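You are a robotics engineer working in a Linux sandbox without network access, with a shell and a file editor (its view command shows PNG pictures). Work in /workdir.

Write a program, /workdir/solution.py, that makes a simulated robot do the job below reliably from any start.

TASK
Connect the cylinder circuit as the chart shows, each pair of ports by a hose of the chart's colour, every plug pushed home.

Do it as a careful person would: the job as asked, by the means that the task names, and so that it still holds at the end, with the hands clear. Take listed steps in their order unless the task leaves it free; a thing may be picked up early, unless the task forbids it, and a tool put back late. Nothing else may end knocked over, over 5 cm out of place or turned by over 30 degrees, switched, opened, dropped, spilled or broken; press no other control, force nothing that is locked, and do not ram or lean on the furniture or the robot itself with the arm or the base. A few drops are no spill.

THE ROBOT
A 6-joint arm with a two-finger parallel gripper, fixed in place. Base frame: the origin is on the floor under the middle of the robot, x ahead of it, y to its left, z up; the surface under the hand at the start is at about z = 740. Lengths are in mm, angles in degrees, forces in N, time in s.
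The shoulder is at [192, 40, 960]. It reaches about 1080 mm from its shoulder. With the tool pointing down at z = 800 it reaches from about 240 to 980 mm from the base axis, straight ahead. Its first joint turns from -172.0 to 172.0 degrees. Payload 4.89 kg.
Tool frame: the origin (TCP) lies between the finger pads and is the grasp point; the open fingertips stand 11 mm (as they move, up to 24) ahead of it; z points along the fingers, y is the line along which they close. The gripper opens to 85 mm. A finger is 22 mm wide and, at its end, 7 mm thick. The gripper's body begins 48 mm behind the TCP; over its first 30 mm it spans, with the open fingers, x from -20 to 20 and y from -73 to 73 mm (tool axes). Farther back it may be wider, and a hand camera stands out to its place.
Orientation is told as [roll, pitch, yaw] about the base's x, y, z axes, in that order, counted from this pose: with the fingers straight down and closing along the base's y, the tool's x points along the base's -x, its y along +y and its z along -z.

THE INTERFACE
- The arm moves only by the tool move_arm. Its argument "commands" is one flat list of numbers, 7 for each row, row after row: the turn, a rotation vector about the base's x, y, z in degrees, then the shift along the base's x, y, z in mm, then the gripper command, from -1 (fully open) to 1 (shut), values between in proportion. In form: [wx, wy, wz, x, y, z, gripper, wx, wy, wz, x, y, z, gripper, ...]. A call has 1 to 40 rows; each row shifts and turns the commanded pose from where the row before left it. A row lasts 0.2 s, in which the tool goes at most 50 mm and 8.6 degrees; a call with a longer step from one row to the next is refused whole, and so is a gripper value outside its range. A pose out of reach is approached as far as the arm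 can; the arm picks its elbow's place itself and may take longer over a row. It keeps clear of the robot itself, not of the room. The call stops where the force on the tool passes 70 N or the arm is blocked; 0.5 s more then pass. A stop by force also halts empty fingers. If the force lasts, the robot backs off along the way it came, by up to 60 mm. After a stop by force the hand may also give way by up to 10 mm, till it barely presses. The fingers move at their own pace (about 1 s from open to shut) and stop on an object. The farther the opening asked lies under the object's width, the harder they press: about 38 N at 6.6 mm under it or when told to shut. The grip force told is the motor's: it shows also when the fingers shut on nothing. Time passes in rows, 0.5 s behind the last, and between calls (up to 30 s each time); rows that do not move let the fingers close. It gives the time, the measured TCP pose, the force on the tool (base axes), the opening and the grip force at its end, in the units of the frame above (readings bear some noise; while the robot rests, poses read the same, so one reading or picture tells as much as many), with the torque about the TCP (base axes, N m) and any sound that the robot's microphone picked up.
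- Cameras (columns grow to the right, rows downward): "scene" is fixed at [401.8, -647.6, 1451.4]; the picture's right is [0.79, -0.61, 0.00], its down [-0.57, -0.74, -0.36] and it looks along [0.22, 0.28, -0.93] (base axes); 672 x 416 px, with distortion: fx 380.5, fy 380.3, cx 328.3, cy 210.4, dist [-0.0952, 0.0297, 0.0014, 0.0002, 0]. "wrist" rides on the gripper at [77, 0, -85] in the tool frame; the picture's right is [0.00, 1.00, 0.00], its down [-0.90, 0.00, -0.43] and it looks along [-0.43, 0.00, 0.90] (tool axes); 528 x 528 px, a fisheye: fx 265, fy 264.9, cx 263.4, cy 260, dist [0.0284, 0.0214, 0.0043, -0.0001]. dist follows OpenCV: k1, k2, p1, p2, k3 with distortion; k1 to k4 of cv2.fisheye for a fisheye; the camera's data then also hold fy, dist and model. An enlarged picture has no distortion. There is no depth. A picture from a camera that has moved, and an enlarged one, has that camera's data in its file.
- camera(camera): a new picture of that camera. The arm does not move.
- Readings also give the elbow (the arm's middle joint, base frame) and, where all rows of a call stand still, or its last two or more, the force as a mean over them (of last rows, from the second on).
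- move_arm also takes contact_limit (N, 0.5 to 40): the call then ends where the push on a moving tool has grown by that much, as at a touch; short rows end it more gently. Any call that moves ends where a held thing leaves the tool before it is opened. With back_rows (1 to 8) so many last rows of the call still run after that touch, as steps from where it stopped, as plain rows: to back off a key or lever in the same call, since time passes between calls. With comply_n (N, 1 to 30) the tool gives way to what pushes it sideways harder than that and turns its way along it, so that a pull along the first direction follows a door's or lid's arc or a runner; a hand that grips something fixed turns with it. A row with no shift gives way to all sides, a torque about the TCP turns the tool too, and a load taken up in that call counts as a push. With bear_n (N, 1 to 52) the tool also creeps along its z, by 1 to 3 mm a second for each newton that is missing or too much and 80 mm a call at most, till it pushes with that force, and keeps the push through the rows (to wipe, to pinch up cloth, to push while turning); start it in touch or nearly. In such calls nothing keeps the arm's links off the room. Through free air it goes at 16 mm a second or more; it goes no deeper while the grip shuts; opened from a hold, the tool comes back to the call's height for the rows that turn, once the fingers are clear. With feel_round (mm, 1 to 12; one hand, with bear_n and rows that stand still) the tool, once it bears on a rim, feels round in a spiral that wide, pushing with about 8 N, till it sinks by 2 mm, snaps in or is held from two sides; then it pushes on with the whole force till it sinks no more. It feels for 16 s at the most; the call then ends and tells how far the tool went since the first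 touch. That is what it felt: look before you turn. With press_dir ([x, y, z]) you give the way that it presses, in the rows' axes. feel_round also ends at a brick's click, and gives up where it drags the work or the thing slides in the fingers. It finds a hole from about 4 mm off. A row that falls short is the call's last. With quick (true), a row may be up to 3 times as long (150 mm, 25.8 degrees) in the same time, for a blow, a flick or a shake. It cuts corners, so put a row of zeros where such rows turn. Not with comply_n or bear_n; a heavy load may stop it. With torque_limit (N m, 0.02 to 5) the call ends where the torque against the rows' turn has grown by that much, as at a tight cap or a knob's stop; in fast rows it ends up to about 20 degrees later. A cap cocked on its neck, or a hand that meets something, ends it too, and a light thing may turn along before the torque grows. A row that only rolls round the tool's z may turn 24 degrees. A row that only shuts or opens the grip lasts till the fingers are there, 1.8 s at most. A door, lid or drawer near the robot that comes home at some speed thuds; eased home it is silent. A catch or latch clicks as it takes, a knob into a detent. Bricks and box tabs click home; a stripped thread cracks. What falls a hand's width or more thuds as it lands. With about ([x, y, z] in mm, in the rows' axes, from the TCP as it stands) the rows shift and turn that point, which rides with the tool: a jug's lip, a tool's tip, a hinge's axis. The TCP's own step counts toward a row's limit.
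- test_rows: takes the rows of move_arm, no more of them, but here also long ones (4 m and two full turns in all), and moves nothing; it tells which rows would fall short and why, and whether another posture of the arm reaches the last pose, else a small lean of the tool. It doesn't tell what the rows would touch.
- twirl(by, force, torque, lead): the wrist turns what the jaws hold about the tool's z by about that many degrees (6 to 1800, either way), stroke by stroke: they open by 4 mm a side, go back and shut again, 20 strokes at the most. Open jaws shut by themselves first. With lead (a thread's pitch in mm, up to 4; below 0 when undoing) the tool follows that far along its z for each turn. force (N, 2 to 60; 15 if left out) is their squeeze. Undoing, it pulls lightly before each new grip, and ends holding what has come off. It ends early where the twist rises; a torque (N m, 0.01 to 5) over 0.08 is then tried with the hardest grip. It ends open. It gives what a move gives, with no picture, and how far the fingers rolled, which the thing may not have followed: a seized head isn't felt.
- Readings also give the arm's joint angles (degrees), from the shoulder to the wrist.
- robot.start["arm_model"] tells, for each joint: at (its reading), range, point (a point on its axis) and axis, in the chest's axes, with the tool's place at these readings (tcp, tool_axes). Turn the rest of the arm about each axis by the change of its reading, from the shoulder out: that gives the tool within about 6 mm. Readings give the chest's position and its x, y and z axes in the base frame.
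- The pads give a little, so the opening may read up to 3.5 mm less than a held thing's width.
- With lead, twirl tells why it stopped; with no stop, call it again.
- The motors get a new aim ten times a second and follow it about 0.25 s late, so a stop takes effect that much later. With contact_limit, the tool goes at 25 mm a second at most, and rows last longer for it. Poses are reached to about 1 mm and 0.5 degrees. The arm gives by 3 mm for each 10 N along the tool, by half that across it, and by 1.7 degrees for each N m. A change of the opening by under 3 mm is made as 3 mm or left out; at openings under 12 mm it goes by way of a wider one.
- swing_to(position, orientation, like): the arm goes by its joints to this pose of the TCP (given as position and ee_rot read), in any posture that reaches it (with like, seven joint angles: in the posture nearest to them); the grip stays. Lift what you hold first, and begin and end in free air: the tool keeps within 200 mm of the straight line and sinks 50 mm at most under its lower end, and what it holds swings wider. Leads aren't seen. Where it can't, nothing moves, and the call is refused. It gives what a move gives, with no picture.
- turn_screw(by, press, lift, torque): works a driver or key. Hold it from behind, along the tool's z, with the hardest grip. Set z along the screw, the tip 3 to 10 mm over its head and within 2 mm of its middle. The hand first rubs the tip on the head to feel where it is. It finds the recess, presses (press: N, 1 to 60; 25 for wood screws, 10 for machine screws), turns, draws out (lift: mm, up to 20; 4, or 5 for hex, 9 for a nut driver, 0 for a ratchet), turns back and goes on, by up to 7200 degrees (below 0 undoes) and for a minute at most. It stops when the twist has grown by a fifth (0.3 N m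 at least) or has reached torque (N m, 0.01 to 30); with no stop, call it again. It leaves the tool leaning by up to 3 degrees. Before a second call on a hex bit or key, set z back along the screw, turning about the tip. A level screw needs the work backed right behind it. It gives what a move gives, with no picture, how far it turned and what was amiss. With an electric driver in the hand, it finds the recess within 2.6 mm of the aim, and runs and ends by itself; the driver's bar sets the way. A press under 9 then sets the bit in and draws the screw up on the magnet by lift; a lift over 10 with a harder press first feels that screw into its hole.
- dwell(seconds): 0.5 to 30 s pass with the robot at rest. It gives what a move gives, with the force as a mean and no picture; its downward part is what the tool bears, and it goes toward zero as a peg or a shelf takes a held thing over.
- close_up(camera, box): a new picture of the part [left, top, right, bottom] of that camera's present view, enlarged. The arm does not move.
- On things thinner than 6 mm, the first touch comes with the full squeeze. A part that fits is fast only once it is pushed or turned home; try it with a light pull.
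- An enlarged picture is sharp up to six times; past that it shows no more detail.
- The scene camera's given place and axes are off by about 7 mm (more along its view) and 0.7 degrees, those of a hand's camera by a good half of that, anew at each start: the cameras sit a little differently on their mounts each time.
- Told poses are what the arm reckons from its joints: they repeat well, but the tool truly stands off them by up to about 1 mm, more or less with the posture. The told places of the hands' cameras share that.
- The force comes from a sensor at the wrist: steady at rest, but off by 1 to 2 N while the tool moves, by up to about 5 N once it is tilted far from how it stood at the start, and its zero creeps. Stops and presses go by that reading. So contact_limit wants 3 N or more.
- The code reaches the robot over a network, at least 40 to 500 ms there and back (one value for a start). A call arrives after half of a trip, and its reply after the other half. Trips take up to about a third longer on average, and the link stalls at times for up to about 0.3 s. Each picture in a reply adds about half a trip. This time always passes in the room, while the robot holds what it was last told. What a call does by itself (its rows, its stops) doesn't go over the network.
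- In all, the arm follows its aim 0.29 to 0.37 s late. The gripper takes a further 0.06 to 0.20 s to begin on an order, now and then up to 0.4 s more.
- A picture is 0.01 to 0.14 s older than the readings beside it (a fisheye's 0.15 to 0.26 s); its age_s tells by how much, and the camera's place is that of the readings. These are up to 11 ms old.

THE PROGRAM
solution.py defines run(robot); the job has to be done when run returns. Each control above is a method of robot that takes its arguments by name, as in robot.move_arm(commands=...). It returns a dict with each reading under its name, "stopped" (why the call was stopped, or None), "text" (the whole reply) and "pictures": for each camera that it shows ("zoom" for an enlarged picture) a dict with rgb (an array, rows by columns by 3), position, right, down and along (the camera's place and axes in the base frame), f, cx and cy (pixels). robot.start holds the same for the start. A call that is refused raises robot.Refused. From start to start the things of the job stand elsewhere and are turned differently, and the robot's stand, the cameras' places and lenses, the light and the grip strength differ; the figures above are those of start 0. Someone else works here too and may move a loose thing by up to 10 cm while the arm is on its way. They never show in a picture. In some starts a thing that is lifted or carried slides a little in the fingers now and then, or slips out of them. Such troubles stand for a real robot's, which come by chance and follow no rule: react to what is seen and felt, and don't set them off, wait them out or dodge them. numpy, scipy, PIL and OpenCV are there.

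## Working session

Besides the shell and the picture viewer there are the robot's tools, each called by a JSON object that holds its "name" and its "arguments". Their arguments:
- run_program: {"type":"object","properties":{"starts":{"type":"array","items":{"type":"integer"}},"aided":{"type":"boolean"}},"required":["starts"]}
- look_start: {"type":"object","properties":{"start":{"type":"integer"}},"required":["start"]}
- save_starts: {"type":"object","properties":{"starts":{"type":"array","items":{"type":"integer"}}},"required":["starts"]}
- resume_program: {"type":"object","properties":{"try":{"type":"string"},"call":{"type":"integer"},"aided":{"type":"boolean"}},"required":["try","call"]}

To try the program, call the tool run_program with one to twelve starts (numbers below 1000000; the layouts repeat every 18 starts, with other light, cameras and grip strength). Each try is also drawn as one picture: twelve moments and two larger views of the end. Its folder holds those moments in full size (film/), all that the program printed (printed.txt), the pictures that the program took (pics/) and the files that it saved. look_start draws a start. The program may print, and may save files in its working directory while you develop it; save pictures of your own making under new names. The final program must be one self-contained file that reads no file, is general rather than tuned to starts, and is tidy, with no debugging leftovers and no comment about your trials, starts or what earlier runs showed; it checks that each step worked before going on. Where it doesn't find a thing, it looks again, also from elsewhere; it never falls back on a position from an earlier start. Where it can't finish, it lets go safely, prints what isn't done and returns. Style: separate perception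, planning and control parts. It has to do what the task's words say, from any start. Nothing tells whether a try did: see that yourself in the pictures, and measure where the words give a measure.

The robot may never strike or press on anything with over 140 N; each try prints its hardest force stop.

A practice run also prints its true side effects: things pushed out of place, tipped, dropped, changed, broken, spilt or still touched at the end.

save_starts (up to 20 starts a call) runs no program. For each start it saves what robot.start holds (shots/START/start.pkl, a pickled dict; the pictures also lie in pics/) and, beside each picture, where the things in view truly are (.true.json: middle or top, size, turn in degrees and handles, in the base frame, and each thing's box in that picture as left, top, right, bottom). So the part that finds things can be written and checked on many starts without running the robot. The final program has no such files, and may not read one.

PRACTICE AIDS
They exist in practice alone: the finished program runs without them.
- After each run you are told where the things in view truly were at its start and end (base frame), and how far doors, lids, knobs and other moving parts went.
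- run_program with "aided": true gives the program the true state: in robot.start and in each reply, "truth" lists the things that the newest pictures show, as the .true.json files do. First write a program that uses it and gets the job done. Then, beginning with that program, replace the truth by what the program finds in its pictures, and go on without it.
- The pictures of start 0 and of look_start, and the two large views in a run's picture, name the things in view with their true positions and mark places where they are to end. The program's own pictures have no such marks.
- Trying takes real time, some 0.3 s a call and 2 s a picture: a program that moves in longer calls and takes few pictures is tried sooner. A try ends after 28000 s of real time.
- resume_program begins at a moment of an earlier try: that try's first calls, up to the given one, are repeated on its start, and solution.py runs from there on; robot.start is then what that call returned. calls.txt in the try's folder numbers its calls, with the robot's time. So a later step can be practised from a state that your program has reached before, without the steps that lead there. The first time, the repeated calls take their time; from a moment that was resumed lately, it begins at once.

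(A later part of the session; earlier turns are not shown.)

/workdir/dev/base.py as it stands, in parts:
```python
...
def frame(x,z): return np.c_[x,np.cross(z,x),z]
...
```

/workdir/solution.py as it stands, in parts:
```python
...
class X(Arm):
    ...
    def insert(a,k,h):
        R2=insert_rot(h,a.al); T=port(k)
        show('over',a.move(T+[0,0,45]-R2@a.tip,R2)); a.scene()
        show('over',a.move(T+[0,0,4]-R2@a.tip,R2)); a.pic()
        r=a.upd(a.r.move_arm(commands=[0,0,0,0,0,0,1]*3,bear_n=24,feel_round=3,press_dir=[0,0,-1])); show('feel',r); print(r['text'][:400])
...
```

View /workdir/dev/o.png

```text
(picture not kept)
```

```bash
cd /workdir; mkdir -p src; cat > src/10_base.py <<'E'
"""Plumb a pneumatic training board as its chart shows.

A plug lies flat and has to go in upright, so the hand takes it leaning over the
hose, pitches through a right angle and pushes it home leaning the other way.

Parts: models of kit and robot, perception, planning, control, and the job itself.
Lengths are in mm, angles in degrees, forces in N.
"""
import itertools
from dataclasses import dataclass, field

import cv2
import numpy as np
from scipy import ndimage
from scipy.optimize import least_squares
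from scipy.spatial import cKDTree
from scipy.spatial.transform import Rotation

# =============================================================================
# Models of the kit and the robot
# =============================================================================

# Board frame: origin on the mouth of valve port 1, u from the green to the red
# valve, v towards the cylinder, w up.
PORTS = {
    "P1": (-46, -92), "P2": (0, -92), "P3": (46, -92),
    "green 1": (-138, -35), "green 2": (-138, 13), "red 1": (138, -35), "red 2": (138, 13),
    "valve 1": (0, 0), "valve 14": (-68, 16), "valve 12": (68, 16),
    "valve 4": (-26, 50), "valve 2": (26, 50), "A": (-108, 130), "B": (68, 130),
}
BLOCKS = {  # u from, u to, v from, v to, w of the top
    "plate": (-190, 190, -133, 157, -37),
    "green": (-175, -121, -102, 33, -12), "red": (121, 175, -102, 33, -12),
    "blue": (-69, 69, -124, -77, -12), "valve": (-86, 86, -28, 67, -12),
    "rear cap": (-125, -91, 100, 144, -12), "front cap": (51, 85, 100, 144, -12),
    "barrel": (-91, 51, 111, 133, -13), "rod": (85, 127, 117, 127, -19),
    "knob": (127, 149, 112, 132, -14), "inlet": (-92, -69, -110, -90, -14),
}
BUTTONS = ((-148, -80), (148, -80))
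BUTTON_RADIUS, BUTTON_TOP = 17, -2
COLLAR_RADIUS, RING_RADIUS = 10.5, 3.7
PORT_HEIGHT = 49.4            # port mouths over the table
TABLE_GUESS = 740.0

# A plug is placed by the middle of its coloured body; its axis points to the tip.
BODY_RADIUS, BODY_HALF = 7.0, 13.0
TIP_RADIUS, TIP_END, CONE_END = 3.0, 25.0, 22.0
HOSE_RADIUS, HOSE_LENGTH = 2.0, 300.0
COLOURS = ("blue", "yellow", "black")

UP = np.array([0.0, 0.0, 1.0])
TOOL_DOWN = np.diag([-1.0, 1.0, -1.0])
CAMERA_AT = np.array([77.0, 0.0, -85.0])
FULL_GAP = 85.0


def unit(v):
    v = np.asarray(v, float)
    return v / np.maximum(np.linalg.norm(v, axis=-1, keepdims=True), 1e-9)


def wrap(angle):
    return (angle + 180.0) % 360.0 - 180.0


def heading(v):
    return np.degrees(np.arctan2(v[..., 1], v[..., 0]))


def level(angle):
    """Horizontal unit vector(s) of a heading."""
    a = np.radians(angle)
    return np.stack([np.cos(a), np.sin(a), np.zeros_like(a)], -1)


def turn(axis, angle):
    return Rotation.from_rotvec(unit(axis) * angle, degrees=True).as_matrix()


def tool_rotation(angles):
    """Tool axes (columns) for [roll, pitch, yaw]; takes a stack of them as well."""
    return Rotation.from_euler("xyz", angles, degrees=True).as_matrix() @ TOOL_DOWN


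def tool_angles(rot):
    return Rotation.from_matrix(rot @ TOOL_DOWN).as_euler("xyz", degrees=True)


def lattice(*axes):
    """All combinations of the given coordinates, one per row."""
    return np.stack(np.meshgrid(*axes, indexing="ij"), -1).reshape(-1, len(axes)).astype(float)


def ramp(x, low, high):
    return np.clip((x - low) / (high - low), 0.0, 1.0).astype(np.float32)


@dataclass
class Frame:
    """A level frame: an origin and the heading of its first axis."""
    origin: np.ndarray
    yaw: float

    @property
    def axes(self):
        return turn(UP, self.yaw)

    def world(self, local):
        return np.asarray(local, float) @ self.axes.T + self.origin

    def local(self, world):
        return (np.asarray(world, float) - self.origin) @ self.axes


class Board(Frame):
    @property
    def table(self):
        return self.origin[2] - PORT_HEIGHT

    def port(self, name):
        return self.world((*PORTS[name], 0))


class Kinematics:
    """Closed-form joint angles of the six-joint arm in its elbow-up, wrist-up posture."""

    def __init__(self, start):
        model = start["arm_model"]
        point, axis = np.array(model["point"], float), np.array(model["axis"], float)
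        side = axis[1]

        def in_plane(v):
            return np.linalg.norm(v - (v @ side) * side)

        self.base = np.array(start["chest position"], float) + point[0]
        self.upper, self.fore = in_plane(point[3] - point[1]), in_plane(point[4] - point[3])
        self.offset = (point[5] - point[0]) @ side
        self.link = abs((point[6] - point[5]) @ axis[5])
        self.tool = (np.array(model["tcp"]) - point[5]) @ axis[6]
        self.limits = np.array(model["range"], float)[[0, 1, 3, 4, 5, 6]]

    def solve(self, pos, rot):
        """Joint angles, whether they are usable, and points on the links, for stacks of poses."""
        z = rot[..., 2]
        wrist = pos - self.tool * z - self.base
        reach = np.maximum(np.hypot(wrist[..., 0], wrist[..., 1]), 1e-6)
        q1 = heading(wrist) - np.degrees(np.arcsin(np.clip(self.offset / reach, -1, 1)))
        out, side = level(q1), level(q1 + 90)
        pitch = np.arctan2(-np.sum(z * out, -1), -z[..., 2])
        link = np.cos(pitch)[..., None] * out - np.sin(pitch)[..., None] * UP
        joint4 = wrist - self.link * link
        a, b = np.sum(joint4 * out, -1), joint4[..., 2]
        cos3 = (a * a + b * b - self.upper ** 2 - self.fore ** 2) / (2 * self.upper * self.fore)
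        q3 = np.arccos(np.clip(cos3, -1, 1))
        q2 = np.arctan2(a, b) - np.arctan2(self.fore * np.sin(q3), self.upper + self.fore * np.cos(q3))
        q5 = np.arccos(np.clip(np.sum(z * side, -1), -1, 1))
        q6 = np.arctan2(np.sum(rot[..., 0] * np.cross(link, z), -1), -np.sum(rot[..., 0] * link, -1))
        q = np.stack([wrap(q1)] + [np.degrees(x) for x in (q2, q3, q2 + q3 - pitch, q5, q6)], -1)
        margin = np.array([5, 3, 12, 5, 5, 3])
        ok = np.all((q > self.limits[:, 0] + margin) & (q < self.limits[:, 1] - margin), -1)
        ok &= (reach > self.offset + 110) & (q[..., 4] > 18) & (q[..., 4] < 162)
        forearm = joint4 - self.offset * side
        elbow = self.upper * (np.sin(q2)[..., None] * out + np.cos(q2)[..., None] * UP)
        links = np.stack([wrist, wrist - 45 * z, joint4, forearm, 0.7 * forearm + 0.3 * elbow], -2)
        return q, ok, links + self.base

E
cat > src/20_view.py <<'E'

# =============================================================================
# Perception
# =============================================================================

class View:
    """A picture with its camera. `mount` corrects the told camera: a shift and a rotation vector."""

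    def __init__(self, picture, mount=None, balance=None):
        self.picture = picture
        self.rgb = np.asarray(picture["rgb"], np.float32)
        if balance is not None:
            self.rgb = self.rgb * balance.astype(np.float32)
        self.height, self.width = self.rgb.shape[:2]
        self.focal = np.array([picture["f"], picture.get("fy", picture["f"])], float)
        self.centre = np.array([picture["cx"], picture["cy"]], float)
        self.cache = {}
        self.remount(np.zeros(6) if mount is None else mount)

    def remount(self, mount):
        told = np.array([self.picture[k] for k in ("right", "down", "along")], float).T
        self.origin = np.asarray(self.picture["position"], float) + told @ mount[:3]
        self.axes = told @ Rotation.from_rotvec(mount[3:], degrees=True).as_matrix()

    def project(self, points):
        c = (np.asarray(points, float) - self.origin) @ self.axes
        model, k = self.picture.get("model"), self.picture.get("dist")
        if model == "fisheye":
            r = np.maximum(np.hypot(c[..., 0], c[..., 1]), 1e-9)
            t = np.minimum(np.arctan2(r, c[..., 2]), 1.6)
            xy = c[..., :2] * (t * np.polyval([*k[3::-1], 1], t * t) / r)[..., None]
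        else:
            xy = c[..., :2] / np.maximum(c[..., 2:], 1e-3)
            if model == "radial":
                r2 = np.minimum(np.sum(xy * xy, -1, keepdims=True), 3.0)
                xy = xy * (1 + r2 * (k[0] + r2 * (k[1] + r2 * k[4])))
        return xy * self.focal + self.centre

    def rays(self, pixels):
        """Directions through pixels of an undistorted picture."""
        xy = (np.asarray(pixels, float) - self.centre) / self.focal
        return unit(np.concatenate([xy, np.ones_like(xy[..., :1])], -1) @ self.axes.T)

    def scale(self, point):
        """Pixels per mm at a point."""
        return self.focal[0] / max((point - self.origin) @ self.axes[:, 2], 1.0)

    def sample(self, image, points, outside=0.0):
        """Values of an image of this view where the points appear."""
        pixels = np.clip(self.project(points), -99, 9999).astype(np.float32)
        shape, flat = pixels.shape[:-1], pixels.reshape(-1, 2)
        count = len(flat)
        flat = np.concatenate([flat, np.zeros((-count % 1024, 2), np.float32)]).reshape(-1, 1024, 2)
        values = cv2.remap(image, flat, None, cv2.INTER_LINEAR, borderValue=(outside,) * 4)
        return values.reshape(-1, *image.shape[2:])[:count].reshape(*shape, *image.shape[2:])

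    def flatten(self, image, frame, us, vs, w=0.0, outside=0.0):
        """The image laid on a level plane of a frame, indexed [u, v]."""
        points = frame.world(lattice(us, vs, [w])).reshape(len(us), len(vs), 3)
        return self.sample(image, points, outside)

    @property
    def grey(self):
        if "grey" not in self.cache:
            self.cache["grey"] = self.rgb.mean(2)
        return self.cache["grey"]

    def tint(self, colour):
        """How strongly each pixel has a hue, whatever its brightness."""
        r, g, b = cv2.split(cv2.GaussianBlur(self.rgb, (0, 0), 0.6))
        excess = {"red": r - np.maximum(g, b), "green": g - np.maximum(r, b),
                  "blue": b - np.maximum(r, g), "yellow": np.minimum(r, g) - b}[colour]
        return excess / (np.maximum(np.maximum(r, g), b) + 20)


def blobs(mask, smallest, largest):
    """Centres (as array indices) of a mask's patches within a range of areas."""
    _, _, stats, centres = cv2.connectedComponentsWithStats(mask.astype(np.uint8))
    area = stats[1:, cv2.CC_STAT_AREA]
    return centres[1:, ::-1][(area >= smallest) & (area <= largest)]


def spot_board(view):
    """Rough board pose from its red, green and blue blocks, or None."""
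    step, span = 4.0, np.arange(-1200, 1200, 4.0)
    top = Frame(np.array([0, 0, TABLE_GUESS + PORT_HEIGHT - 18]), 0.0)
    found = {}
    for colour, least in (("red", 0.4), ("green", 0.22), ("blue", 0.2)):
        mask = view.flatten(view.tint(colour), top, span, span) > least
        mask = cv2.morphologyEx(mask.astype(np.uint8), cv2.MORPH_CLOSE, np.ones((3, 3)))
        mask = cv2.morphologyEx(mask, cv2.MORPH_OPEN, np.ones((4, 4)))
        found[colour] = blobs(mask, 2000 / step ** 2, 20000 / step ** 2) * step + span[0]
    middle = {c: np.reshape(BLOCKS[c][:4], (2, 2)).mean(1) for c in found}
    best, least = None, 30.0
    for red, green, blue in itertools.product(*found.values()):
        board = Board(np.array([0, 0, TABLE_GUESS + PORT_HEIGHT]), heading(red - green))
        model = np.array(list(middle.values())) @ board.axes[:2, :2].T
        shifts = np.array([red, green, blue]) - model
        misfit = np.linalg.norm(shifts - shifts.mean(0), axis=1).max()
        if misfit < least:
            board.origin[:2] = shifts.mean(0)
            best, least = board, misfit
    return best


def align_ports(view, board):
    """The board pose near a rough one that best lays the port pattern on dark collars."""
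    us, vs = np.arange(-190, 190.0), np.arange(-140, 180.0)
    bright = view.flatten(view.rgb.max(2), board, us, vs, -2, outside=128.0)
    dark = np.log(cv2.blur(bright, (27, 27)) + 15) - np.log(cv2.blur(bright, (13, 13)) + 15)
    trials = lattice(np.arange(-20, 21), np.arange(-20, 21))
    best = (-np.inf,)
    for yaw in np.arange(-6, 6.1, 0.5):
        ports = np.array(list(PORTS.values())) @ turn(UP, yaw)[:2, :2].T - (us[0], vs[0])
        cells = np.rint(trials[:, None] + ports).astype(int)
        score = np.minimum(dark[cells[..., 0], cells[..., 1]], 0.5).sum(1)
        if score.max() > best[0]:
            best = (score.max(), trials[score.argmax()], yaw)
    return Board(board.world((*best[1], 0)), board.yaw + best[2])


def find_ring(view, near, search=4.0):
    """The middle of the bright ring on a port's mouth, on the level of `near`, or None."""
    step = 0.2
    span = np.arange(-6.4 - search, 6.41 + search, step)
    patch = view.flatten(view.grey, Frame(near, 0.0), span, span, outside=np.nan)
    if np.isnan(patch).any():
        return None
    radius = np.hypot(*np.meshgrid(*[np.arange(-6.4, 6.41, step)] * 2))
    ring = np.exp(-0.5 * ((radius - RING_RADIUS) / 0.6) ** 2).astype(np.float32)
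    used = ((radius > 2.0) & (radius < 6.4)).astype(np.float32)
    match = np.nan_to_num(cv2.matchTemplate(np.log(patch + 25), ring, cv2.TM_CCOEFF_NORMED, mask=used))
    peak = np.array(np.unravel_index(match.argmax(), match.shape))
    if match.max() < 0.55 or peak.min() == 0 or peak.max() == len(match) - 1:
        return None
    around = match[peak[0] - 1:peak[0] + 2, peak[1] - 1:peak[1] + 2]
    fine = np.array(ndimage.center_of_mass(around - around.min())) - 1
    return near + np.append((peak + fine) * step - search, 0)


def sight_ports(view, board, search=4.0):
    """Pixels of the port mouths that the view shows, by name."""
    rings = {name: find_ring(view, board.port(name), search) for name in PORTS}
    return {name: view.project(ring) for name, ring in rings.items() if ring is not None}


def calibrate(views, sightings, board, mount):
    """Board pose and camera mount that explain the sighted ports, and the typical miss in pixels."""
    def misses(x):
        trial, out = Board(x[:3], x[3]), []
        for view, seen in zip(views, sightings):
            view.remount(x[4:])
            if seen:
                out.append(view.project([trial.port(name) for name in seen]) - list(seen.values()))
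        return np.concatenate([np.ravel(np.concatenate(out)), x[4:7] / 15, x[7:] / 2])

    fit = least_squares(misses, np.r_[board.origin, board.yaw, mount], loss="soft_l1", f_scale=0.5)
    return Board(fit.x[:3], fit.x[3]), fit.x[4:], np.median(np.abs(misses(fit.x)))


def grey_balance(view, board):
    """Channel gains that make the board's metal plate and the table grey."""
    patch = view.flatten(view.rgb, board, np.arange(-300, 300, 4), np.arange(-130, 160, 4), -PORT_HEIGHT)
    pixels = patch.reshape(-1, 3)
    pixels = pixels[(pixels.min(1) > 0.65 * pixels.max(1)) & (pixels.min(1) > 40) & (pixels.max(1) < 245)]
    return np.median(pixels.mean(1, keepdims=True) / pixels, axis=0)


def find_front_edge(view, board):
    """The table's edge in front of the board, as v = offset + slope * u."""
    us, vs = np.arange(-380, 381, 10.0), np.arange(-380, -120, 2.0)
    light = np.log(view.flatten(view.grey, board, us, vs, -PORT_HEIGHT, outside=np.nan) + 10)
    rise = np.clip(np.nan_to_num(light[:, 4:] - light[:, :-4]), 0, 0.6)
    lines = lattice(np.arange(-330, -134, 2), np.arange(-0.35, 0.35, 0.005))
    cells = np.rint((lines[:, :1] + lines[:, 1:] * us - vs[2]) / 2).astype(int)
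    inside = (cells >= 0) & (cells < rise.shape[1])
    score = (rise[np.arange(len(us)), np.where(inside, cells, 0)] * inside).sum(1)
    return lines[score.argmax()]

E
cat > dev/t_spot.py <<'E'
import sys,pickle,time; 
exec(open('src/10_base.py').read()+open('src/20_view.py').read())
for i in range(18):
    s=pickle.load(open(f'shots/{i}/start.pkl','rb')); o=[]
    for c in ('scene','wrist'):
        b=spot_board(View(s['pictures'][c])); o.append(None if b is None else (b.origin[:2].round().tolist(),round(float(b.yaw),1)))
    k=Kinematics(s); q,ok,_=k.solve(np.array(s['position']),tool_rotation(s['ee_rot']))
    print(i,o,np.abs(q-np.delete(s['joint angles'],2)).max().round(2),np.round([k.upper,k.fore,k.offset,k.link,k.tool]))
E
python3 dev/t_spot.py
```

```text
0 [([550.0, -312.0], -135.6), ([545.0, -345.0], -143.5)] 0.05 [425. 392. 134. 100. 242.]
1 [None, ([545.0, -469.0], -135.5)] 0.06 [425. 392. 134. 100. 242.]
2 [([465.0, -398.0], -136.8), ([469.0, -397.0], -135.3)] 0.09 [425. 392. 134. 100. 242.]
3 [([517.0, -357.0], -134.5), ([514.0, -356.0], -134.7)] 0.05 [425. 392. 134. 100. 242.]
4 [([605.0, -314.0], -134.2), ([614.0, -323.0], -133.8)] 0.05 [425. 392. 134. 100. 242.]
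5 [([533.0, -303.0], -135.5), None] 0.05 [425. 392. 134. 100. 242.]
6 [([533.0, -339.0], -134.9), ([538.0, -327.0], -135.3)] 0.07 [425. 392. 134. 100. 242.]
7 [([541.0, -301.0], -135.3), ([539.0, -324.0], -133.8)] 0.08 [425. 392. 134. 100. 242.]
8 [None, ([510.0, -433.0], -135.9)] 0.12 [425. 392. 134. 100. 242.]
9 [([495.0, -285.0], -134.5), ([507.0, -284.0], -134.0)] 0.06 [425. 392. 134. 100. 242.]
10 [([528.0, -400.0], -135.1), ([550.0, -391.0], -133.9)] 0.07 [425. 392. 134. 100. 242.]
11 [([578.0, -443.0], -135.2), ([577.0, -433.0], -134.9)] 0.08 [425. 392. 134. 100. 242.]
12 [([687.0, -401.0], -134.7), None] 0.08 [425. 392. 134. 100. 242.]
13 [([578.0, -479.0], -136.4), None] 0.06 [425. 392. 134. 100. 242.]
14 [([571.0, -200.0], -134.9), ([587.0, -217.0], -127.0)] 0.11 [425. 392. 134. 100. 242.]
15 [([601.0, -320.0], -136.2), ([615.0, -325.0], -134.9)] 0.05 [425. 392. 134. 100. 242.]
16 [([650.0, -355.0], -135.7), ([636.0, -361.0], -135.6)] 0.11 [425. 392. 134. 100. 242.]
17 [([568.0, -274.0], -135.1), None] 0.03 [425. 392. 134. 100. 242.]
```

```bash
cd /workdir; cat > dev/collect.py <<'E'
import pickle
def run(robot):
    kin=Kinematics(robot.start); log=[]; st={'r':robot.start}
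    def go(pos,rot):
        q,ok,_=kin.solve(pos,rot)
        robot.swing_to(position=pos.tolist(),orientation=tool_angles(rot).tolist(),like=np.insert(q,2,0).tolist())
        st['r']=robot.dwell(seconds=0.5)
    def keep(r,k,tag):
        p=r['pictures'][k]; log.append(dict(pic=p,tag=tag,truth=r.get('truth'),pos=st['r']['position'],rot=st['r']['ee_rot'],gap=st['r']['finger_gap'])); return p
    def look(target,ray,dist,yaw,half,tag):
        best=None
        for y in np.arange(-180,180,10.):
            R=tool_rotation([0,0,yaw+y]); d=R@unit([-0.17,0,1]); w=np.cross(d,unit(ray))
            R=turn(w,np.degrees(np.arcsin(np.linalg.norm(w))))@R
            pos=target-unit(ray)*dist-R@CAMERA_AT
            if kin.solve(pos,R)[1] and (best is None or abs(y)<best[0]): best=(abs(y),pos,R)
        if best is None: print('no view',tag); return None
        go(best[1],best[2])
        if not half: return keep(robot.camera(camera='wrist'),'wrist',tag)
        return keep(robot.close_up(camera='wrist',box=[263-half,max(0,186-half),263+half,186+half]),'zoom',tag)
    board=spot_board(View(robot.start['pictures']['wrist'])) or spot_board(View(robot.start['pictures']['scene']))
    robot.move_arm(commands=[0,0,0,0,0,0,-1])
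    p=look(board.world((0,-30,0)),-UP,380,board.yaw+90,0,'over')
    v=View(p); b2=spot_board(v); print(b2); board=align_ports(v,b2 or board); print(board)
    views=[];seen=[]
    for tgt,ray,dist,yaw in (((0,10,0),(0,0.1,-1),340,90),((40,0,0),(-.7,0.1,-1),280,180),((-40,0,0),(.7,0.1,-1),280,0),((0,0,0),(0,.8,-1),260,90)):
        p=look(board.world(tgt),board.axes@ray,dist,board.yaw+yaw,125,'cal')
        if p is None: continue
        v=View(p); views.append(v); seen.append(sight_ports(v,align_ports(v,board))); print(len(seen[-1]))
    board,mount,miss=calibrate(views,seen,board,np.zeros(6)); print(board,mount.round(2),miss)
    seen=[sight_ports(v,board,2) for v in views]; print([len(s) for s in seen])
    board,mount,miss=calibrate(views,seen,board,mount); print(board,mount.round(2),miss)
    look(board.world((0,270,60)),board.axes@(0,1,-1),400,board.yaw+90,135,'chart')
    look(board.world((0,270,60)),board.axes@(0.4,1,-1),400,board.yaw+70,135,'chart')
    for s in (-1,1):
        for ray in ((s*.1,.45,-1),(s*.45,-.0,-1),(-s*.3,.1,-1)):
            look(board.world((s*290,10,-45)),board.axes@ray,380,board.yaw+90,125,'side%d'%s)
    if robot.start['pictures']['scene']['position'][1]>0:
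        c=robot.start['pictures']['scene']['position']; P=np.array([520,150,1150.]); h=heading(P-c)
        for yaw,g in ((h+90,.67),(h,.67),(h,.35)):
            go(P,tool_rotation([0,0,wrap(yaw)])); st['r']=robot.move_arm(commands=[0,0,0,0,0,0,g])
            u=View(robot.start['pictures']['scene']).project(P+[0,0,70])
            try: keep(robot.close_up(camera='scene',box=[int(u[0]-70),int(max(0,u[1]-70)),int(u[0]+70),int(u[1]+70)]),'zoom','hand')
            except robot.Refused as e: print(e)
    pickle.dump(dict(log=log,board=(board.origin,board.yaw),mount=mount),open('log.pkl','wb'))
E
cat src/10_base.py src/20_view.py dev/collect.py > solution.py
```

```text
(no output)
```

{"name": "run_program", "arguments": {"starts": [0,1,2,4,7,8,12,17], "aided": true}}

```text
start 0: the program ran to its end; ended at 50 s after 40 calls; force stops 0; side effects: none; picture: runs/007_start0/film.png
truly, at the start (base frame, mm): blue hose middle [753.0, 5.0, 743.0]; blue hose plug middle [657.0, -19.0, 747.0], turned -60.0 degrees; blue hose plug middle [676.0, -58.0, 747.0], turned 116.0 degrees; yellow hose middle [761.0, -62.0, 743.0]; yellow hose plug middle [677.0, -115.0, 747.0], turned -44.0 degrees; yellow hose plug middle [708.0, -146.0, 747.0], turned 134.0 degrees; blue hose middle [879.0, -106.0, 743.0]; blue hose plug middle [786.0, -140.0, 747.0], turned -53.0 degrees; blue hose plug middle [810.0, -177.0, 747.0], turned 122.0 degrees; black hose middle [946.0, -250.0, 743.0]; black hose plug middle [847.0, -264.0, 747.0], turned -67.0 degrees; black hose plug middle [863.0, -305.0, 747.0], turned 110.0 degrees; blue hose middle [210.0, -504.0, 743.0]; blue hose plug middle [265.0, -422.0, 747.0], turned 127.0 degrees; blue hose plug middle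 [295.0, -454.0, 747.0], turned 133.0 degrees; yellow hose middle [274.0, -587.0, 746.0]
truly, at the end (base frame, mm): blue hose middle [753.0, 5.0, 743.0]; blue hose plug middle [657.0, -19.0, 747.0], turned -60.0 degrees; blue hose plug middle [676.0, -58.0, 747.0], turned 116.0 degrees; yellow hose middle [761.0, -62.0, 743.0]; yellow hose plug middle [677.0, -115.0, 747.0], turned -44.0 degrees; yellow hose plug middle [708.0, -146.0, 747.0], turned 134.0 degrees; blue hose middle [879.0, -106.0, 743.0]; blue hose plug middle [786.0, -140.0, 747.0], turned -53.0 degrees; blue hose plug middle [810.0, -177.0, 747.0], turned 122.0 degrees; black hose middle [946.0, -250.0, 743.0]; black hose plug middle [847.0, -264.0, 747.0], turned -67.0 degrees; black hose plug middle [863.0, -305.0, 747.0], turned 110.0 degrees; blue hose middle [210.0, -504.0, 743.0]; blue hose plug middle [265.0, -422.0, 747.0], turned 127.0 degrees; blue hose plug middle [295.0, -454.0, 747.0], turned 133.0 degrees; yellow hose middle [274.0, -587.0, 746.0]
Board(origin=array([ 531.43619655, -335.73463758,  789.4       ]), yaw=np.float64(-134.31403975274597))
Board(origin=array([ 535.61080944, -330.02739594,  789.4       ]), yaw=np.float64(-134.31403975274597))
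14
13
6
9
Board(origin=array([ 539.36163833, -327.48310146,  790.25827487]), yaw=np.float64(-134.94302187680293)) [ 3.63 -0.36 -0.46 -0.01 -0.04  0.59] 0.056688427212179704
[14, 14, 13, 12]
Board(origin=array([ 539.41844324, -327.41497338,  790.19550744]), yaw=np.float64(-134.99423520674407)) [ 3.7  -0.24 -0.26  0.03 -0.06  0.63] 0.07648298002226284

start 1: the program ran to its end; ended at 46 s after 40 calls; force stops 0; side effects: none; picture: runs/007_start1/film.png
truly, at the start (base frame, mm): blue hose middle [736.0, -98.0, 743.0]; blue hose plug middle [660.0, -163.0, 747.0], turned -33.0 degrees; blue hose plug middle [695.0, -189.0, 747.0], turned 142.0 degrees; yellow hose middle [725.0, -212.0, 745.0]; yellow hose plug middle [629.0, -239.0, 747.0], turned -59.0 degrees; yellow hose plug middle [652.0, -276.0, 747.0], turned 121.0 degrees; blue hose middle [772.0, -230.0, 743.0]; blue hose plug middle [738.0, -324.0, 747.0], turned -2.0 degrees; blue hose plug middle [781.0, -329.0, 747.0], turned 172.0 degrees; black hose middle [873.0, -361.0, 743.0]; black hose plug middle [785.0, -408.0, 747.0], turned -47.0 degrees; black hose plug middle [814.0, -441.0, 747.0], turned 130.0 degrees; blue hose middle [215.0, -675.0, 743.0]; blue hose plug middle [277.0, -598.0, 747.0], turned 122.0 degrees; blue hose plug middle [305.0, -633.0, 747.0], turned 128.0 degrees; yellow hose middle [296.0, -727.0, 743.0]
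truly, at the end (base frame, mm): blue hose middle [736.0, -98.0, 743.0]; blue hose plug middle [660.0, -163.0, 747.0], turned -33.0 degrees; blue hose plug middle [695.0, -189.0, 747.0], turned 142.0 degrees; yellow hose middle [725.0, -212.0, 745.0]; yellow hose plug middle [629.0, -239.0, 747.0], turned -59.0 degrees; yellow hose plug middle [652.0, -276.0, 747.0], turned 121.0 degrees; blue hose middle [772.0, -230.0, 743.0]; blue hose plug middle [738.0, -324.0, 747.0], turned -2.0 degrees; blue hose plug middle [781.0, -329.0, 747.0], turned 172.0 degrees; black hose middle [873.0, -361.0, 743.0]; black hose plug middle [785.0, -408.0, 747.0], turned -47.0 degrees; black hose plug middle [814.0, -441.0, 747.0], turned 130.0 degrees; blue hose middle [215.0, -675.0, 743.0]; blue hose plug middle [277.0, -598.0, 747.0], turned 122.0 degrees; blue hose plug middle [305.0, -633.0, 747.0], turned 128.0 degrees; yellow hose middle [296.0, -727.0, 743.0]
Board(origin=array([ 540.37543899, -465.53329539,  789.4       ]), yaw=np.float64(-135.11176624997577))
Board(origin=array([ 536.83301508, -469.06192585,  789.4       ]), yaw=np.float64(-135.11176624997577))
12
7
10
12
Board(origin=array([ 540.06639685, -468.94896691,  789.27446103]), yaw=np.float64(-134.96529909168206)) [-0.54  0.13  6.63  0.15  0.31  0.05] 0.048819908405732804
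[14, 14, 13, 12]
Board(origin=array([ 540.09025444, -468.91835715,  789.4142471 ]), yaw=np.float64(-134.98220103272206)) [-0.59  0.41  6.6   0.19  0.32  0.07] 0.0642158905784811

start 2: the program ran to its end; ended at 45 s after 40 calls; force stops 0; side effects: none; picture: runs/007_start2/film.png
truly, at the start (base frame, mm): blue hose middle [647.0, -33.0, 743.0]; blue hose plug middle [559.0, -79.0, 747.0], turned -46.0 degrees; blue hose plug middle [587.0, -112.0, 747.0], turned 130.0 degrees; yellow hose middle [729.0, -93.0, 745.0]; yellow hose plug middle [639.0, -136.0, 747.0], turned 130.0 degrees; yellow hose plug middle [669.0, -173.0, 747.0], turned 138.0 degrees; blue hose middle [679.0, -165.0, 743.0]; blue hose plug middle [582.0, -182.0, 747.0], turned 113.0 degrees; blue hose plug middle [598.0, -223.0, 747.0], turned 112.0 degrees; black hose middle [751.0, -237.0, 743.0]; black hose plug middle [662.0, -280.0, 747.0], turned -50.0 degrees; black hose plug middle [689.0, -315.0, 747.0], turned 127.0 degrees; blue hose middle [164.0, -603.0, 743.0]; blue hose plug middle [194.0, -508.0, 747.0], turned 143.0 degrees; blue hose plug middle [232.0, -531.0, 747.0], turned 149.0 degrees; yellow hose middle [236.0, -691.0, 743.0]
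truly, at the end (base frame, mm): blue hose middle [647.0, -33.0, 743.0]; blue hose plug middle [559.0, -79.0, 747.0], turned -46.0 degrees; blue hose plug middle [587.0, -112.0, 747.0], turned 130.0 degrees; yellow hose middle [729.0, -93.0, 745.0]; yellow hose plug middle [639.0, -136.0, 747.0], turned 130.0 degrees; yellow hose plug middle [669.0, -173.0, 747.0], turned 138.0 degrees; blue hose middle [679.0, -165.0, 743.0]; blue hose plug middle [582.0, -182.0, 747.0], turned 113.0 degrees; blue hose plug middle [598.0, -223.0, 747.0], turned 112.0 degrees; black hose middle [751.0, -237.0, 743.0]; black hose plug middle [662.0, -280.0, 747.0], turned -50.0 degrees; black hose plug middle [689.0, -315.0, 747.0], turned 127.0 degrees; blue hose middle [164.0, -603.0, 743.0]; blue hose plug middle [194.0, -508.0, 747.0], turned 143.0 degrees; blue hose plug middle [232.0, -531.0, 747.0], turned 149.0 degrees; yellow hose middle [236.0, -691.0, 743.0]
None
Board(origin=array([ 468.62548998, -398.19112189,  789.4       ]), yaw=np.float64(-135.7790279123184))
14
11
13
10
Board(origin=array([ 468.76935595, -397.24551183,  788.94275368]), yaw=np.float64(-135.06643487510235)) [-1.19 -3.16 -7.75 -0.53  0.19 -0.45] 0.11468610263574419
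[14, 14, 13, 12]
Board(origin=array([ 468.72497418, -397.3145878 ,  788.88530028]), yaw=np.float64(-135.01471529238512)) [-1.38 -3.12 -7.61 -0.52  0.23 -0.49] 0.12944727091206687

start 4: the program ran to its end; ended at 54 s after 40 calls; force stops 0; side effects: none; picture: runs/007_start4/film.png
truly, at the start (base frame, mm): blue hose middle [773.0, 6.0, 743.0]; blue hose plug middle [686.0, -42.0, 747.0], turned -45.0 degrees; blue hose plug middle [715.0, -75.0, 747.0], turned 131.0 degrees; yellow hose middle [851.0, -84.0, 743.0]; yellow hose plug middle [758.0, -119.0, 747.0], turned -56.0 degrees; yellow hose plug middle [782.0, -155.0, 747.0], turned 122.0 degrees; blue hose middle [929.0, -89.0, 743.0]; blue hose plug middle [845.0, -141.0, 747.0], turned -43.0 degrees; blue hose plug middle [875.0, -173.0, 747.0], turned 133.0 degrees; black hose middle [965.0, -137.0, 743.0]; black hose plug middle [892.0, -205.0, 747.0], turned -31.0 degrees; black hose plug middle [929.0, -230.0, 747.0], turned 145.0 degrees; blue hose middle [331.0, -532.0, 743.0]; blue hose plug middle [338.0, -433.0, 747.0], turned 157.0 degrees; blue hose plug middle [380.0, -446.0, 747.0], turned 163.0 degrees; yellow hose middle [425.0, -592.0, 743.0]
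truly, at the end (base frame, mm): blue hose middle [773.0, 6.0, 743.0]; blue hose plug middle [686.0, -42.0, 747.0], turned -45.0 degrees; blue hose plug middle [715.0, -75.0, 747.0], turned 131.0 degrees; yellow hose middle [851.0, -84.0, 743.0]; yellow hose plug middle [758.0, -119.0, 747.0], turned -56.0 degrees; yellow hose plug middle [782.0, -155.0, 747.0], turned 122.0 degrees; blue hose middle [929.0, -89.0, 743.0]; blue hose plug middle [845.0, -141.0, 747.0], turned -43.0 degrees; blue hose plug middle [875.0, -173.0, 747.0], turned 133.0 degrees; black hose middle [965.0, -137.0, 743.0]; black hose plug middle [892.0, -205.0, 747.0], turned -31.0 degrees; black hose plug middle [929.0, -230.0, 747.0], turned 145.0 degrees; blue hose middle [331.0, -532.0, 743.0]; blue hose plug middle [338.0, -433.0, 747.0], turned 157.0 degrees; blue hose plug middle [380.0, -446.0, 747.0], turned 163.0 degrees; yellow hose middle [425.0, -592.0, 743.0]
Board(origin=array([ 613.58500958, -322.73281173,  789.4       ]), yaw=np.float64(-134.73507007346848))
Board(origin=array([ 610.07240052, -327.69885418,  789.4       ]), yaw=np.float64(-134.73507007346848))
14
13
9
12
Board(origin=array([ 610.73501609, -328.00924038,  789.25909551]), yaw=np.float64(-134.71569697678393)) [-3.43 -1.03  4.65  0.05  0.5   0.01] 0.11228679174556078
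[14, 14, 13, 12]
Board(origin=array([ 610.72370618, -328.00707316,  789.37800424]), yaw=np.float64(-134.687662214968)) [-3.48 -0.77  4.62  0.09  0.52 -0.02] 0.0961029008551435

start 7: the program ran to its end; ended at 85 s after 52 calls; force stops 0; side effects: none; picture: runs/007_start7/film.png
truly, at the start (base frame, mm): blue hose middle [736.0, -8.0, 743.0]; blue hose plug middle [642.0, -40.0, 747.0], turned -55.0 degrees; blue hose plug middle [665.0, -77.0, 747.0], turned 121.0 degrees; yellow hose middle [785.0, -80.0, 743.0]; yellow hose plug middle [691.0, -111.0, 747.0], turned -58.0 degrees; yellow hose plug middle [714.0, -149.0, 747.0], turned 120.0 degrees; blue hose middle [843.0, -108.0, 743.0]; blue hose plug middle [760.0, -163.0, 747.0], turned -40.0 degrees; blue hose plug middle [791.0, -194.0, 747.0], turned 135.0 degrees; black hose middle [915.0, -193.0, 743.0]; black hose plug middle [861.0, -277.0, 747.0], turned -18.0 degrees; black hose plug middle [903.0, -292.0, 747.0], turned 159.0 degrees; blue hose middle [261.0, -519.0, 747.0]; blue hose plug middle [276.0, -422.0, 747.0], turned -33.0 degrees; blue hose plug middle [317.0, -437.0, 747.0], turned -19.0 degrees; yellow hose middle [238.0, -491.0, 743.0]
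truly, at the end (base frame, mm): blue hose middle [736.0, -8.0, 743.0]; blue hose plug middle [642.0, -40.0, 747.0], turned -55.0 degrees; blue hose plug middle [665.0, -77.0, 747.0], turned 121.0 degrees; yellow hose middle [785.0, -80.0, 743.0]; yellow hose plug middle [691.0, -111.0, 747.0], turned -58.0 degrees; yellow hose plug middle [714.0, -149.0, 747.0], turned 120.0 degrees; blue hose middle [843.0, -108.0, 743.0]; blue hose plug middle [760.0, -163.0, 747.0], turned -40.0 degrees; blue hose plug middle [791.0, -194.0, 747.0], turned 135.0 degrees; black hose middle [915.0, -193.0, 743.0]; black hose plug middle [861.0, -277.0, 747.0], turned -18.0 degrees; black hose plug middle [903.0, -292.0, 747.0], turned 159.0 degrees; blue hose middle [261.0, -519.0, 747.0]; blue hose plug middle [276.0, -422.0, 747.0], turned -33.0 degrees; blue hose plug middle [317.0, -437.0, 747.0], turned -19.0 degrees; yellow hose middle [238.0, -491.0, 743.0]
Board(origin=array([ 540.16038447, -318.40943758,  789.4       ]), yaw=np.float64(-134.3715660818004))
Board(origin=array([ 535.96453235, -322.69835644,  789.4       ]), yaw=np.float64(-134.8715660818004))
14
14
13
12
Board(origin=array([ 539.57213432, -327.24610039,  790.12446191]), yaw=np.float64(-134.87404599590803)) [-2.64  4.16  3.72  0.01  0.35  0.16] 0.07855541686800852
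[14, 14, 13, 12]
Board(origin=array([ 539.57862532, -327.24534562,  790.11506991]), yaw=np.float64(-134.89431253370023)) [-2.59  4.16  3.75  0.02  0.33  0.17] 0.07531309016611942

start 8: the program ran to its end; ended at 52 s after 40 calls; force stops 0; side effects: none; picture: runs/007_start8/film.png
truly, at the start (base frame, mm): blue hose middle [634.0, -64.0, 743.0]; blue hose plug middle [571.0, -141.0, 747.0], turned 153.0 degrees; blue hose plug middle [611.0, -161.0, 747.0], turned 153.0 degrees; yellow hose middle [726.0, -141.0, 743.0]; yellow hose plug middle [644.0, -195.0, 747.0], turned -43.0 degrees; yellow hose plug middle [676.0, -225.0, 747.0], turned 135.0 degrees; blue hose middle [824.0, -204.0, 743.0]; blue hose plug middle [743.0, -262.0, 747.0], turned -37.0 degrees; blue hose plug middle [777.0, -291.0, 747.0], turned 138.0 degrees; black hose middle [905.0, -394.0, 743.0]; black hose plug middle [813.0, -432.0, 747.0], turned -53.0 degrees; black hose plug middle [838.0, -468.0, 747.0], turned 124.0 degrees; blue hose middle [176.0, -596.0, 743.0]; blue hose plug middle [232.0, -514.0, 747.0], turned 126.0 degrees; blue hose plug middle [262.0, -546.0, 747.0], turned 132.0 degrees; yellow hose middle [244.0, -682.0, 743.0]
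truly, at the end (base frame, mm): blue hose middle [634.0, -64.0, 743.0]; blue hose plug middle [571.0, -141.0, 747.0], turned 153.0 degrees; blue hose plug middle [611.0, -161.0, 747.0], turned 153.0 degrees; yellow hose middle [726.0, -141.0, 743.0]; yellow hose plug middle [644.0, -195.0, 747.0], turned -43.0 degrees; yellow hose plug middle [676.0, -225.0, 747.0], turned 135.0 degrees; blue hose middle [824.0, -204.0, 743.0]; blue hose plug middle [743.0, -262.0, 747.0], turned -37.0 degrees; blue hose plug middle [777.0, -291.0, 747.0], turned 138.0 degrees; black hose middle [905.0, -394.0, 743.0]; black hose plug middle [813.0, -432.0, 747.0], turned -53.0 degrees; black hose plug middle [838.0, -468.0, 747.0], turned 124.0 degrees; blue hose middle [176.0, -596.0, 743.0]; blue hose plug middle [232.0, -514.0, 747.0], turned 126.0 degrees; blue hose plug middle [262.0, -546.0, 747.0], turned 132.0 degrees; yellow hose middle [244.0, -682.0, 743.0]
Board(origin=array([ 499.34746142, -441.15273429,  789.4       ]), yaw=np.float64(-135.44104810372684))
Board(origin=array([ 503.63352098, -435.52870607,  789.4       ]), yaw=np.float64(-135.44104810372684))
14
9
7
11
Board(origin=array([ 503.53620728, -433.10835825,  790.54823872]), yaw=np.float64(-135.0426801617643)) [-0.64  0.04  3.15  0.53  0.33 -0.3 ] 0.14076989368541604
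[14, 14, 13, 12]
Board(origin=array([ 503.57661079, -433.10871944,  790.55700882]), yaw=np.float64(-135.07178624885333)) [-0.57  0.01  3.16  0.52  0.3  -0.27] 0.14969562632303174

start 12: the program ran to its end; ended at 56 s after 40 calls; force stops 0; side effects: none; picture: runs/007_start12/film.png
truly, at the start (base frame, mm): blue hose middle [803.0, -68.0, 743.0]; blue hose plug middle [732.0, -137.0, 747.0], turned -29.0 degrees; blue hose plug middle [768.0, -161.0, 747.0], turned 146.0 degrees; yellow hose middle [896.0, -112.0, 743.0]; yellow hose plug middle [830.0, -187.0, 747.0], turned -27.0 degrees; yellow hose plug middle [869.0, -208.0, 747.0], turned 151.0 degrees; blue hose middle [994.0, -162.0, 743.0]; blue hose plug middle [914.0, -221.0, 747.0], turned -37.0 degrees; blue hose plug middle [948.0, -250.0, 747.0], turned 139.0 degrees; black hose middle [1002.0, -259.0, 743.0]; black hose plug middle [940.0, -337.0, 747.0], turned -24.0 degrees; black hose plug middle [980.0, -356.0, 747.0], turned 153.0 degrees; blue hose middle [370.0, -608.0, 743.0]; blue hose plug middle [371.0, -509.0, 747.0], turned 161.0 degrees; blue hose plug middle [414.0, -518.0, 747.0], turned 166.0 degrees; yellow hose middle [472.0, -663.0, 743.0]
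truly, at the end (base frame, mm): blue hose middle [803.0, -68.0, 743.0]; blue hose plug middle [732.0, -137.0, 747.0], turned -29.0 degrees; blue hose plug middle [768.0, -161.0, 747.0], turned 146.0 degrees; yellow hose middle [896.0, -112.0, 743.0]; yellow hose plug middle [830.0, -187.0, 747.0], turned -27.0 degrees; yellow hose plug middle [869.0, -208.0, 747.0], turned 151.0 degrees; blue hose middle [994.0, -162.0, 743.0]; blue hose plug middle [914.0, -221.0, 747.0], turned -37.0 degrees; blue hose plug middle [948.0, -250.0, 747.0], turned 139.0 degrees; black hose middle [1002.0, -259.0, 743.0]; black hose plug middle [940.0, -337.0, 747.0], turned -24.0 degrees; black hose plug middle [980.0, -356.0, 747.0], turned 153.0 degrees; blue hose middle [370.0, -608.0, 743.0]; blue hose plug middle [371.0, -509.0, 747.0], turned 161.0 degrees; blue hose plug middle [414.0, -518.0, 747.0], turned 166.0 degrees; yellow hose middle [472.0, -663.0, 743.0]
Board(origin=array([ 680.86888617, -397.64596206,  789.4       ]), yaw=np.float64(-136.57467101597163))
Board(origin=array([ 673.76162646, -398.8653305 ,  789.4       ]), yaw=np.float64(-135.07467101597163))
14
14
12
12
Board(origin=array([ 680.94002604, -397.34825705,  789.42744308]), yaw=np.float64(-135.09722725521343)) [ 2.72  2.79 -2.26 -0.2   0.2   0.27] 0.062374673320420015
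[14, 14, 13, 12]
Board(origin=array([ 680.92318282, -397.36452712,  789.45155593]), yaw=np.float64(-135.09055365566078)) [ 2.7   2.77 -2.29 -0.2   0.2   0.26] 0.06512185141417604

start 17: the program ran to its end; ended at 60 s after 52 calls; force stops 0; side effects: none; picture: runs/007_start17/film.png
truly, at the start (base frame, mm): blue hose middle [756.0, 64.0, 743.0]; blue hose plug middle [679.0, 0.0, 747.0], turned -34.0 degrees; blue hose plug middle [714.0, -27.0, 747.0], turned 142.0 degrees; yellow hose middle [810.0, 19.0, 743.0]; yellow hose plug middle [751.0, -61.0, 747.0], turned -22.0 degrees; yellow hose plug middle [791.0, -78.0, 747.0], turned 156.0 degrees; blue hose middle [902.0, -99.0, 743.0]; blue hose plug middle [806.0, -128.0, 747.0], turned -57.0 degrees; blue hose plug middle [828.0, -166.0, 747.0], turned 119.0 degrees; black hose middle [967.0, -155.0, 743.0]; black hose plug middle [875.0, -194.0, 747.0], turned -52.0 degrees; black hose plug middle [901.0, -230.0, 747.0], turned 125.0 degrees; blue hose middle [269.0, -493.0, 743.0]; blue hose plug middle [298.0, -398.0, 747.0], turned 148.0 degrees; blue hose plug middle [336.0, -420.0, 747.0], turned 150.0 degrees; yellow hose middle [299.0, -515.0, 748.0]
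truly, at the end (base frame, mm): blue hose middle [756.0, 64.0, 743.0]; blue hose plug middle [679.0, 0.0, 747.0], turned -34.0 degrees; blue hose plug middle [714.0, -27.0, 747.0], turned 142.0 degrees; yellow hose middle [810.0, 19.0, 743.0]; yellow hose plug middle [751.0, -61.0, 747.0], turned -22.0 degrees; yellow hose plug middle [791.0, -78.0, 747.0], turned 156.0 degrees; blue hose middle [902.0, -99.0, 743.0]; blue hose plug middle [806.0, -128.0, 747.0], turned -57.0 degrees; blue hose plug middle [828.0, -166.0, 747.0], turned 119.0 degrees; black hose middle [967.0, -155.0, 743.0]; black hose plug middle [875.0, -194.0, 747.0], turned -52.0 degrees; black hose plug middle [901.0, -230.0, 747.0], turned 125.0 degrees; blue hose middle [269.0, -493.0, 743.0]; blue hose plug middle [298.0, -398.0, 747.0], turned 148.0 degrees; blue hose plug middle [336.0, -420.0, 747.0], turned 150.0 degrees; yellow hose middle [299.0, -515.0, 748.0]
Board(origin=array([ 575.38927359, -290.6519203 ,  789.4       ]), yaw=np.float64(-135.05127201533855))
Board(origin=array([ 571.85184281, -292.77007597,  789.4       ]), yaw=np.float64(-135.05127201533855))
14
11
6
12
Board(origin=array([ 575.39695761, -292.02490636,  789.98828612]), yaw=np.float64(-134.92894164054889)) [ 1.53  0.57  4.54  0.22  0.26 -0.11] 0.0584789366462104
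[14, 14, 13, 12]
Board(origin=array([ 575.3865089 , -292.04066041,  790.0472203 ]), yaw=np.float64(-134.92298094691583)) [ 1.53  0.66  4.53  0.23  0.26 -0.12] 0.07462988281251626
```

```bash
cd /workdir; ls runs
```

```text
002_start1
003_start0
004_start0
005_start0
006_start0
007_start0
007_start1
007_start12
007_start17
007_start2
007_start4
007_start7
007_start8
```

```bash
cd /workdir
cat > dev/lib.py <<'E'
import glob,pickle,sys,time,os
for f in sorted(glob.glob('/workdir/src/*.py')): exec(compile(open(f).read(),f,'exec'))
def survey(s):
    d=pickle.load(open(f'/workdir/runs/007_start{s}/log.pkl','rb')); b=Board(*d['board']); return d['log'],b,d['mount']
def mont(ims,cols,size,out='/workdir/dev/o.png'):
    ims=[np.clip(i,0,255).astype(np.uint8) for i in ims]; ims=[np.dstack([i]*3) if i.ndim==2 else i for i in ims]
    ims=[cv2.resize(i,None,fx=size/i.shape[1],fy=size/i.shape[1],interpolation=cv2.INTER_AREA) for i in ims]
    h=max(i.shape[0] for i in ims); ims=[cv2.copyMakeBorder(i,0,h-i.shape[0],0,size-i.shape[1],0) for i in ims]
    while len(ims)%cols: ims.append(ims[0]*0)
    cv2.imwrite(out,np.vstack([np.hstack(ims[j:j+cols]) for j in range(0,len(ims),cols)])[:,:,::-1])
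STARTS=[0,1,2,4,7,8,12,17]
E
python3 - <<'E'
exec(open('/workdir/dev/lib.py').read())
ims=[]
for s in STARTS:
    L,b,m=survey(s); ims+= [[l['pic']['rgb'] for l in L if l['tag']==t][k] for t,k in (('chart',0),('side-1',0))]
mont(ims,4,400)
ims=[l['pic']['rgb'] for s in (7,17) for l in survey(s)[0] if l['tag']=='hand']; mont(ims,3,420,'/workdir/dev/o2.png')
E
```

```text
(no output)
```

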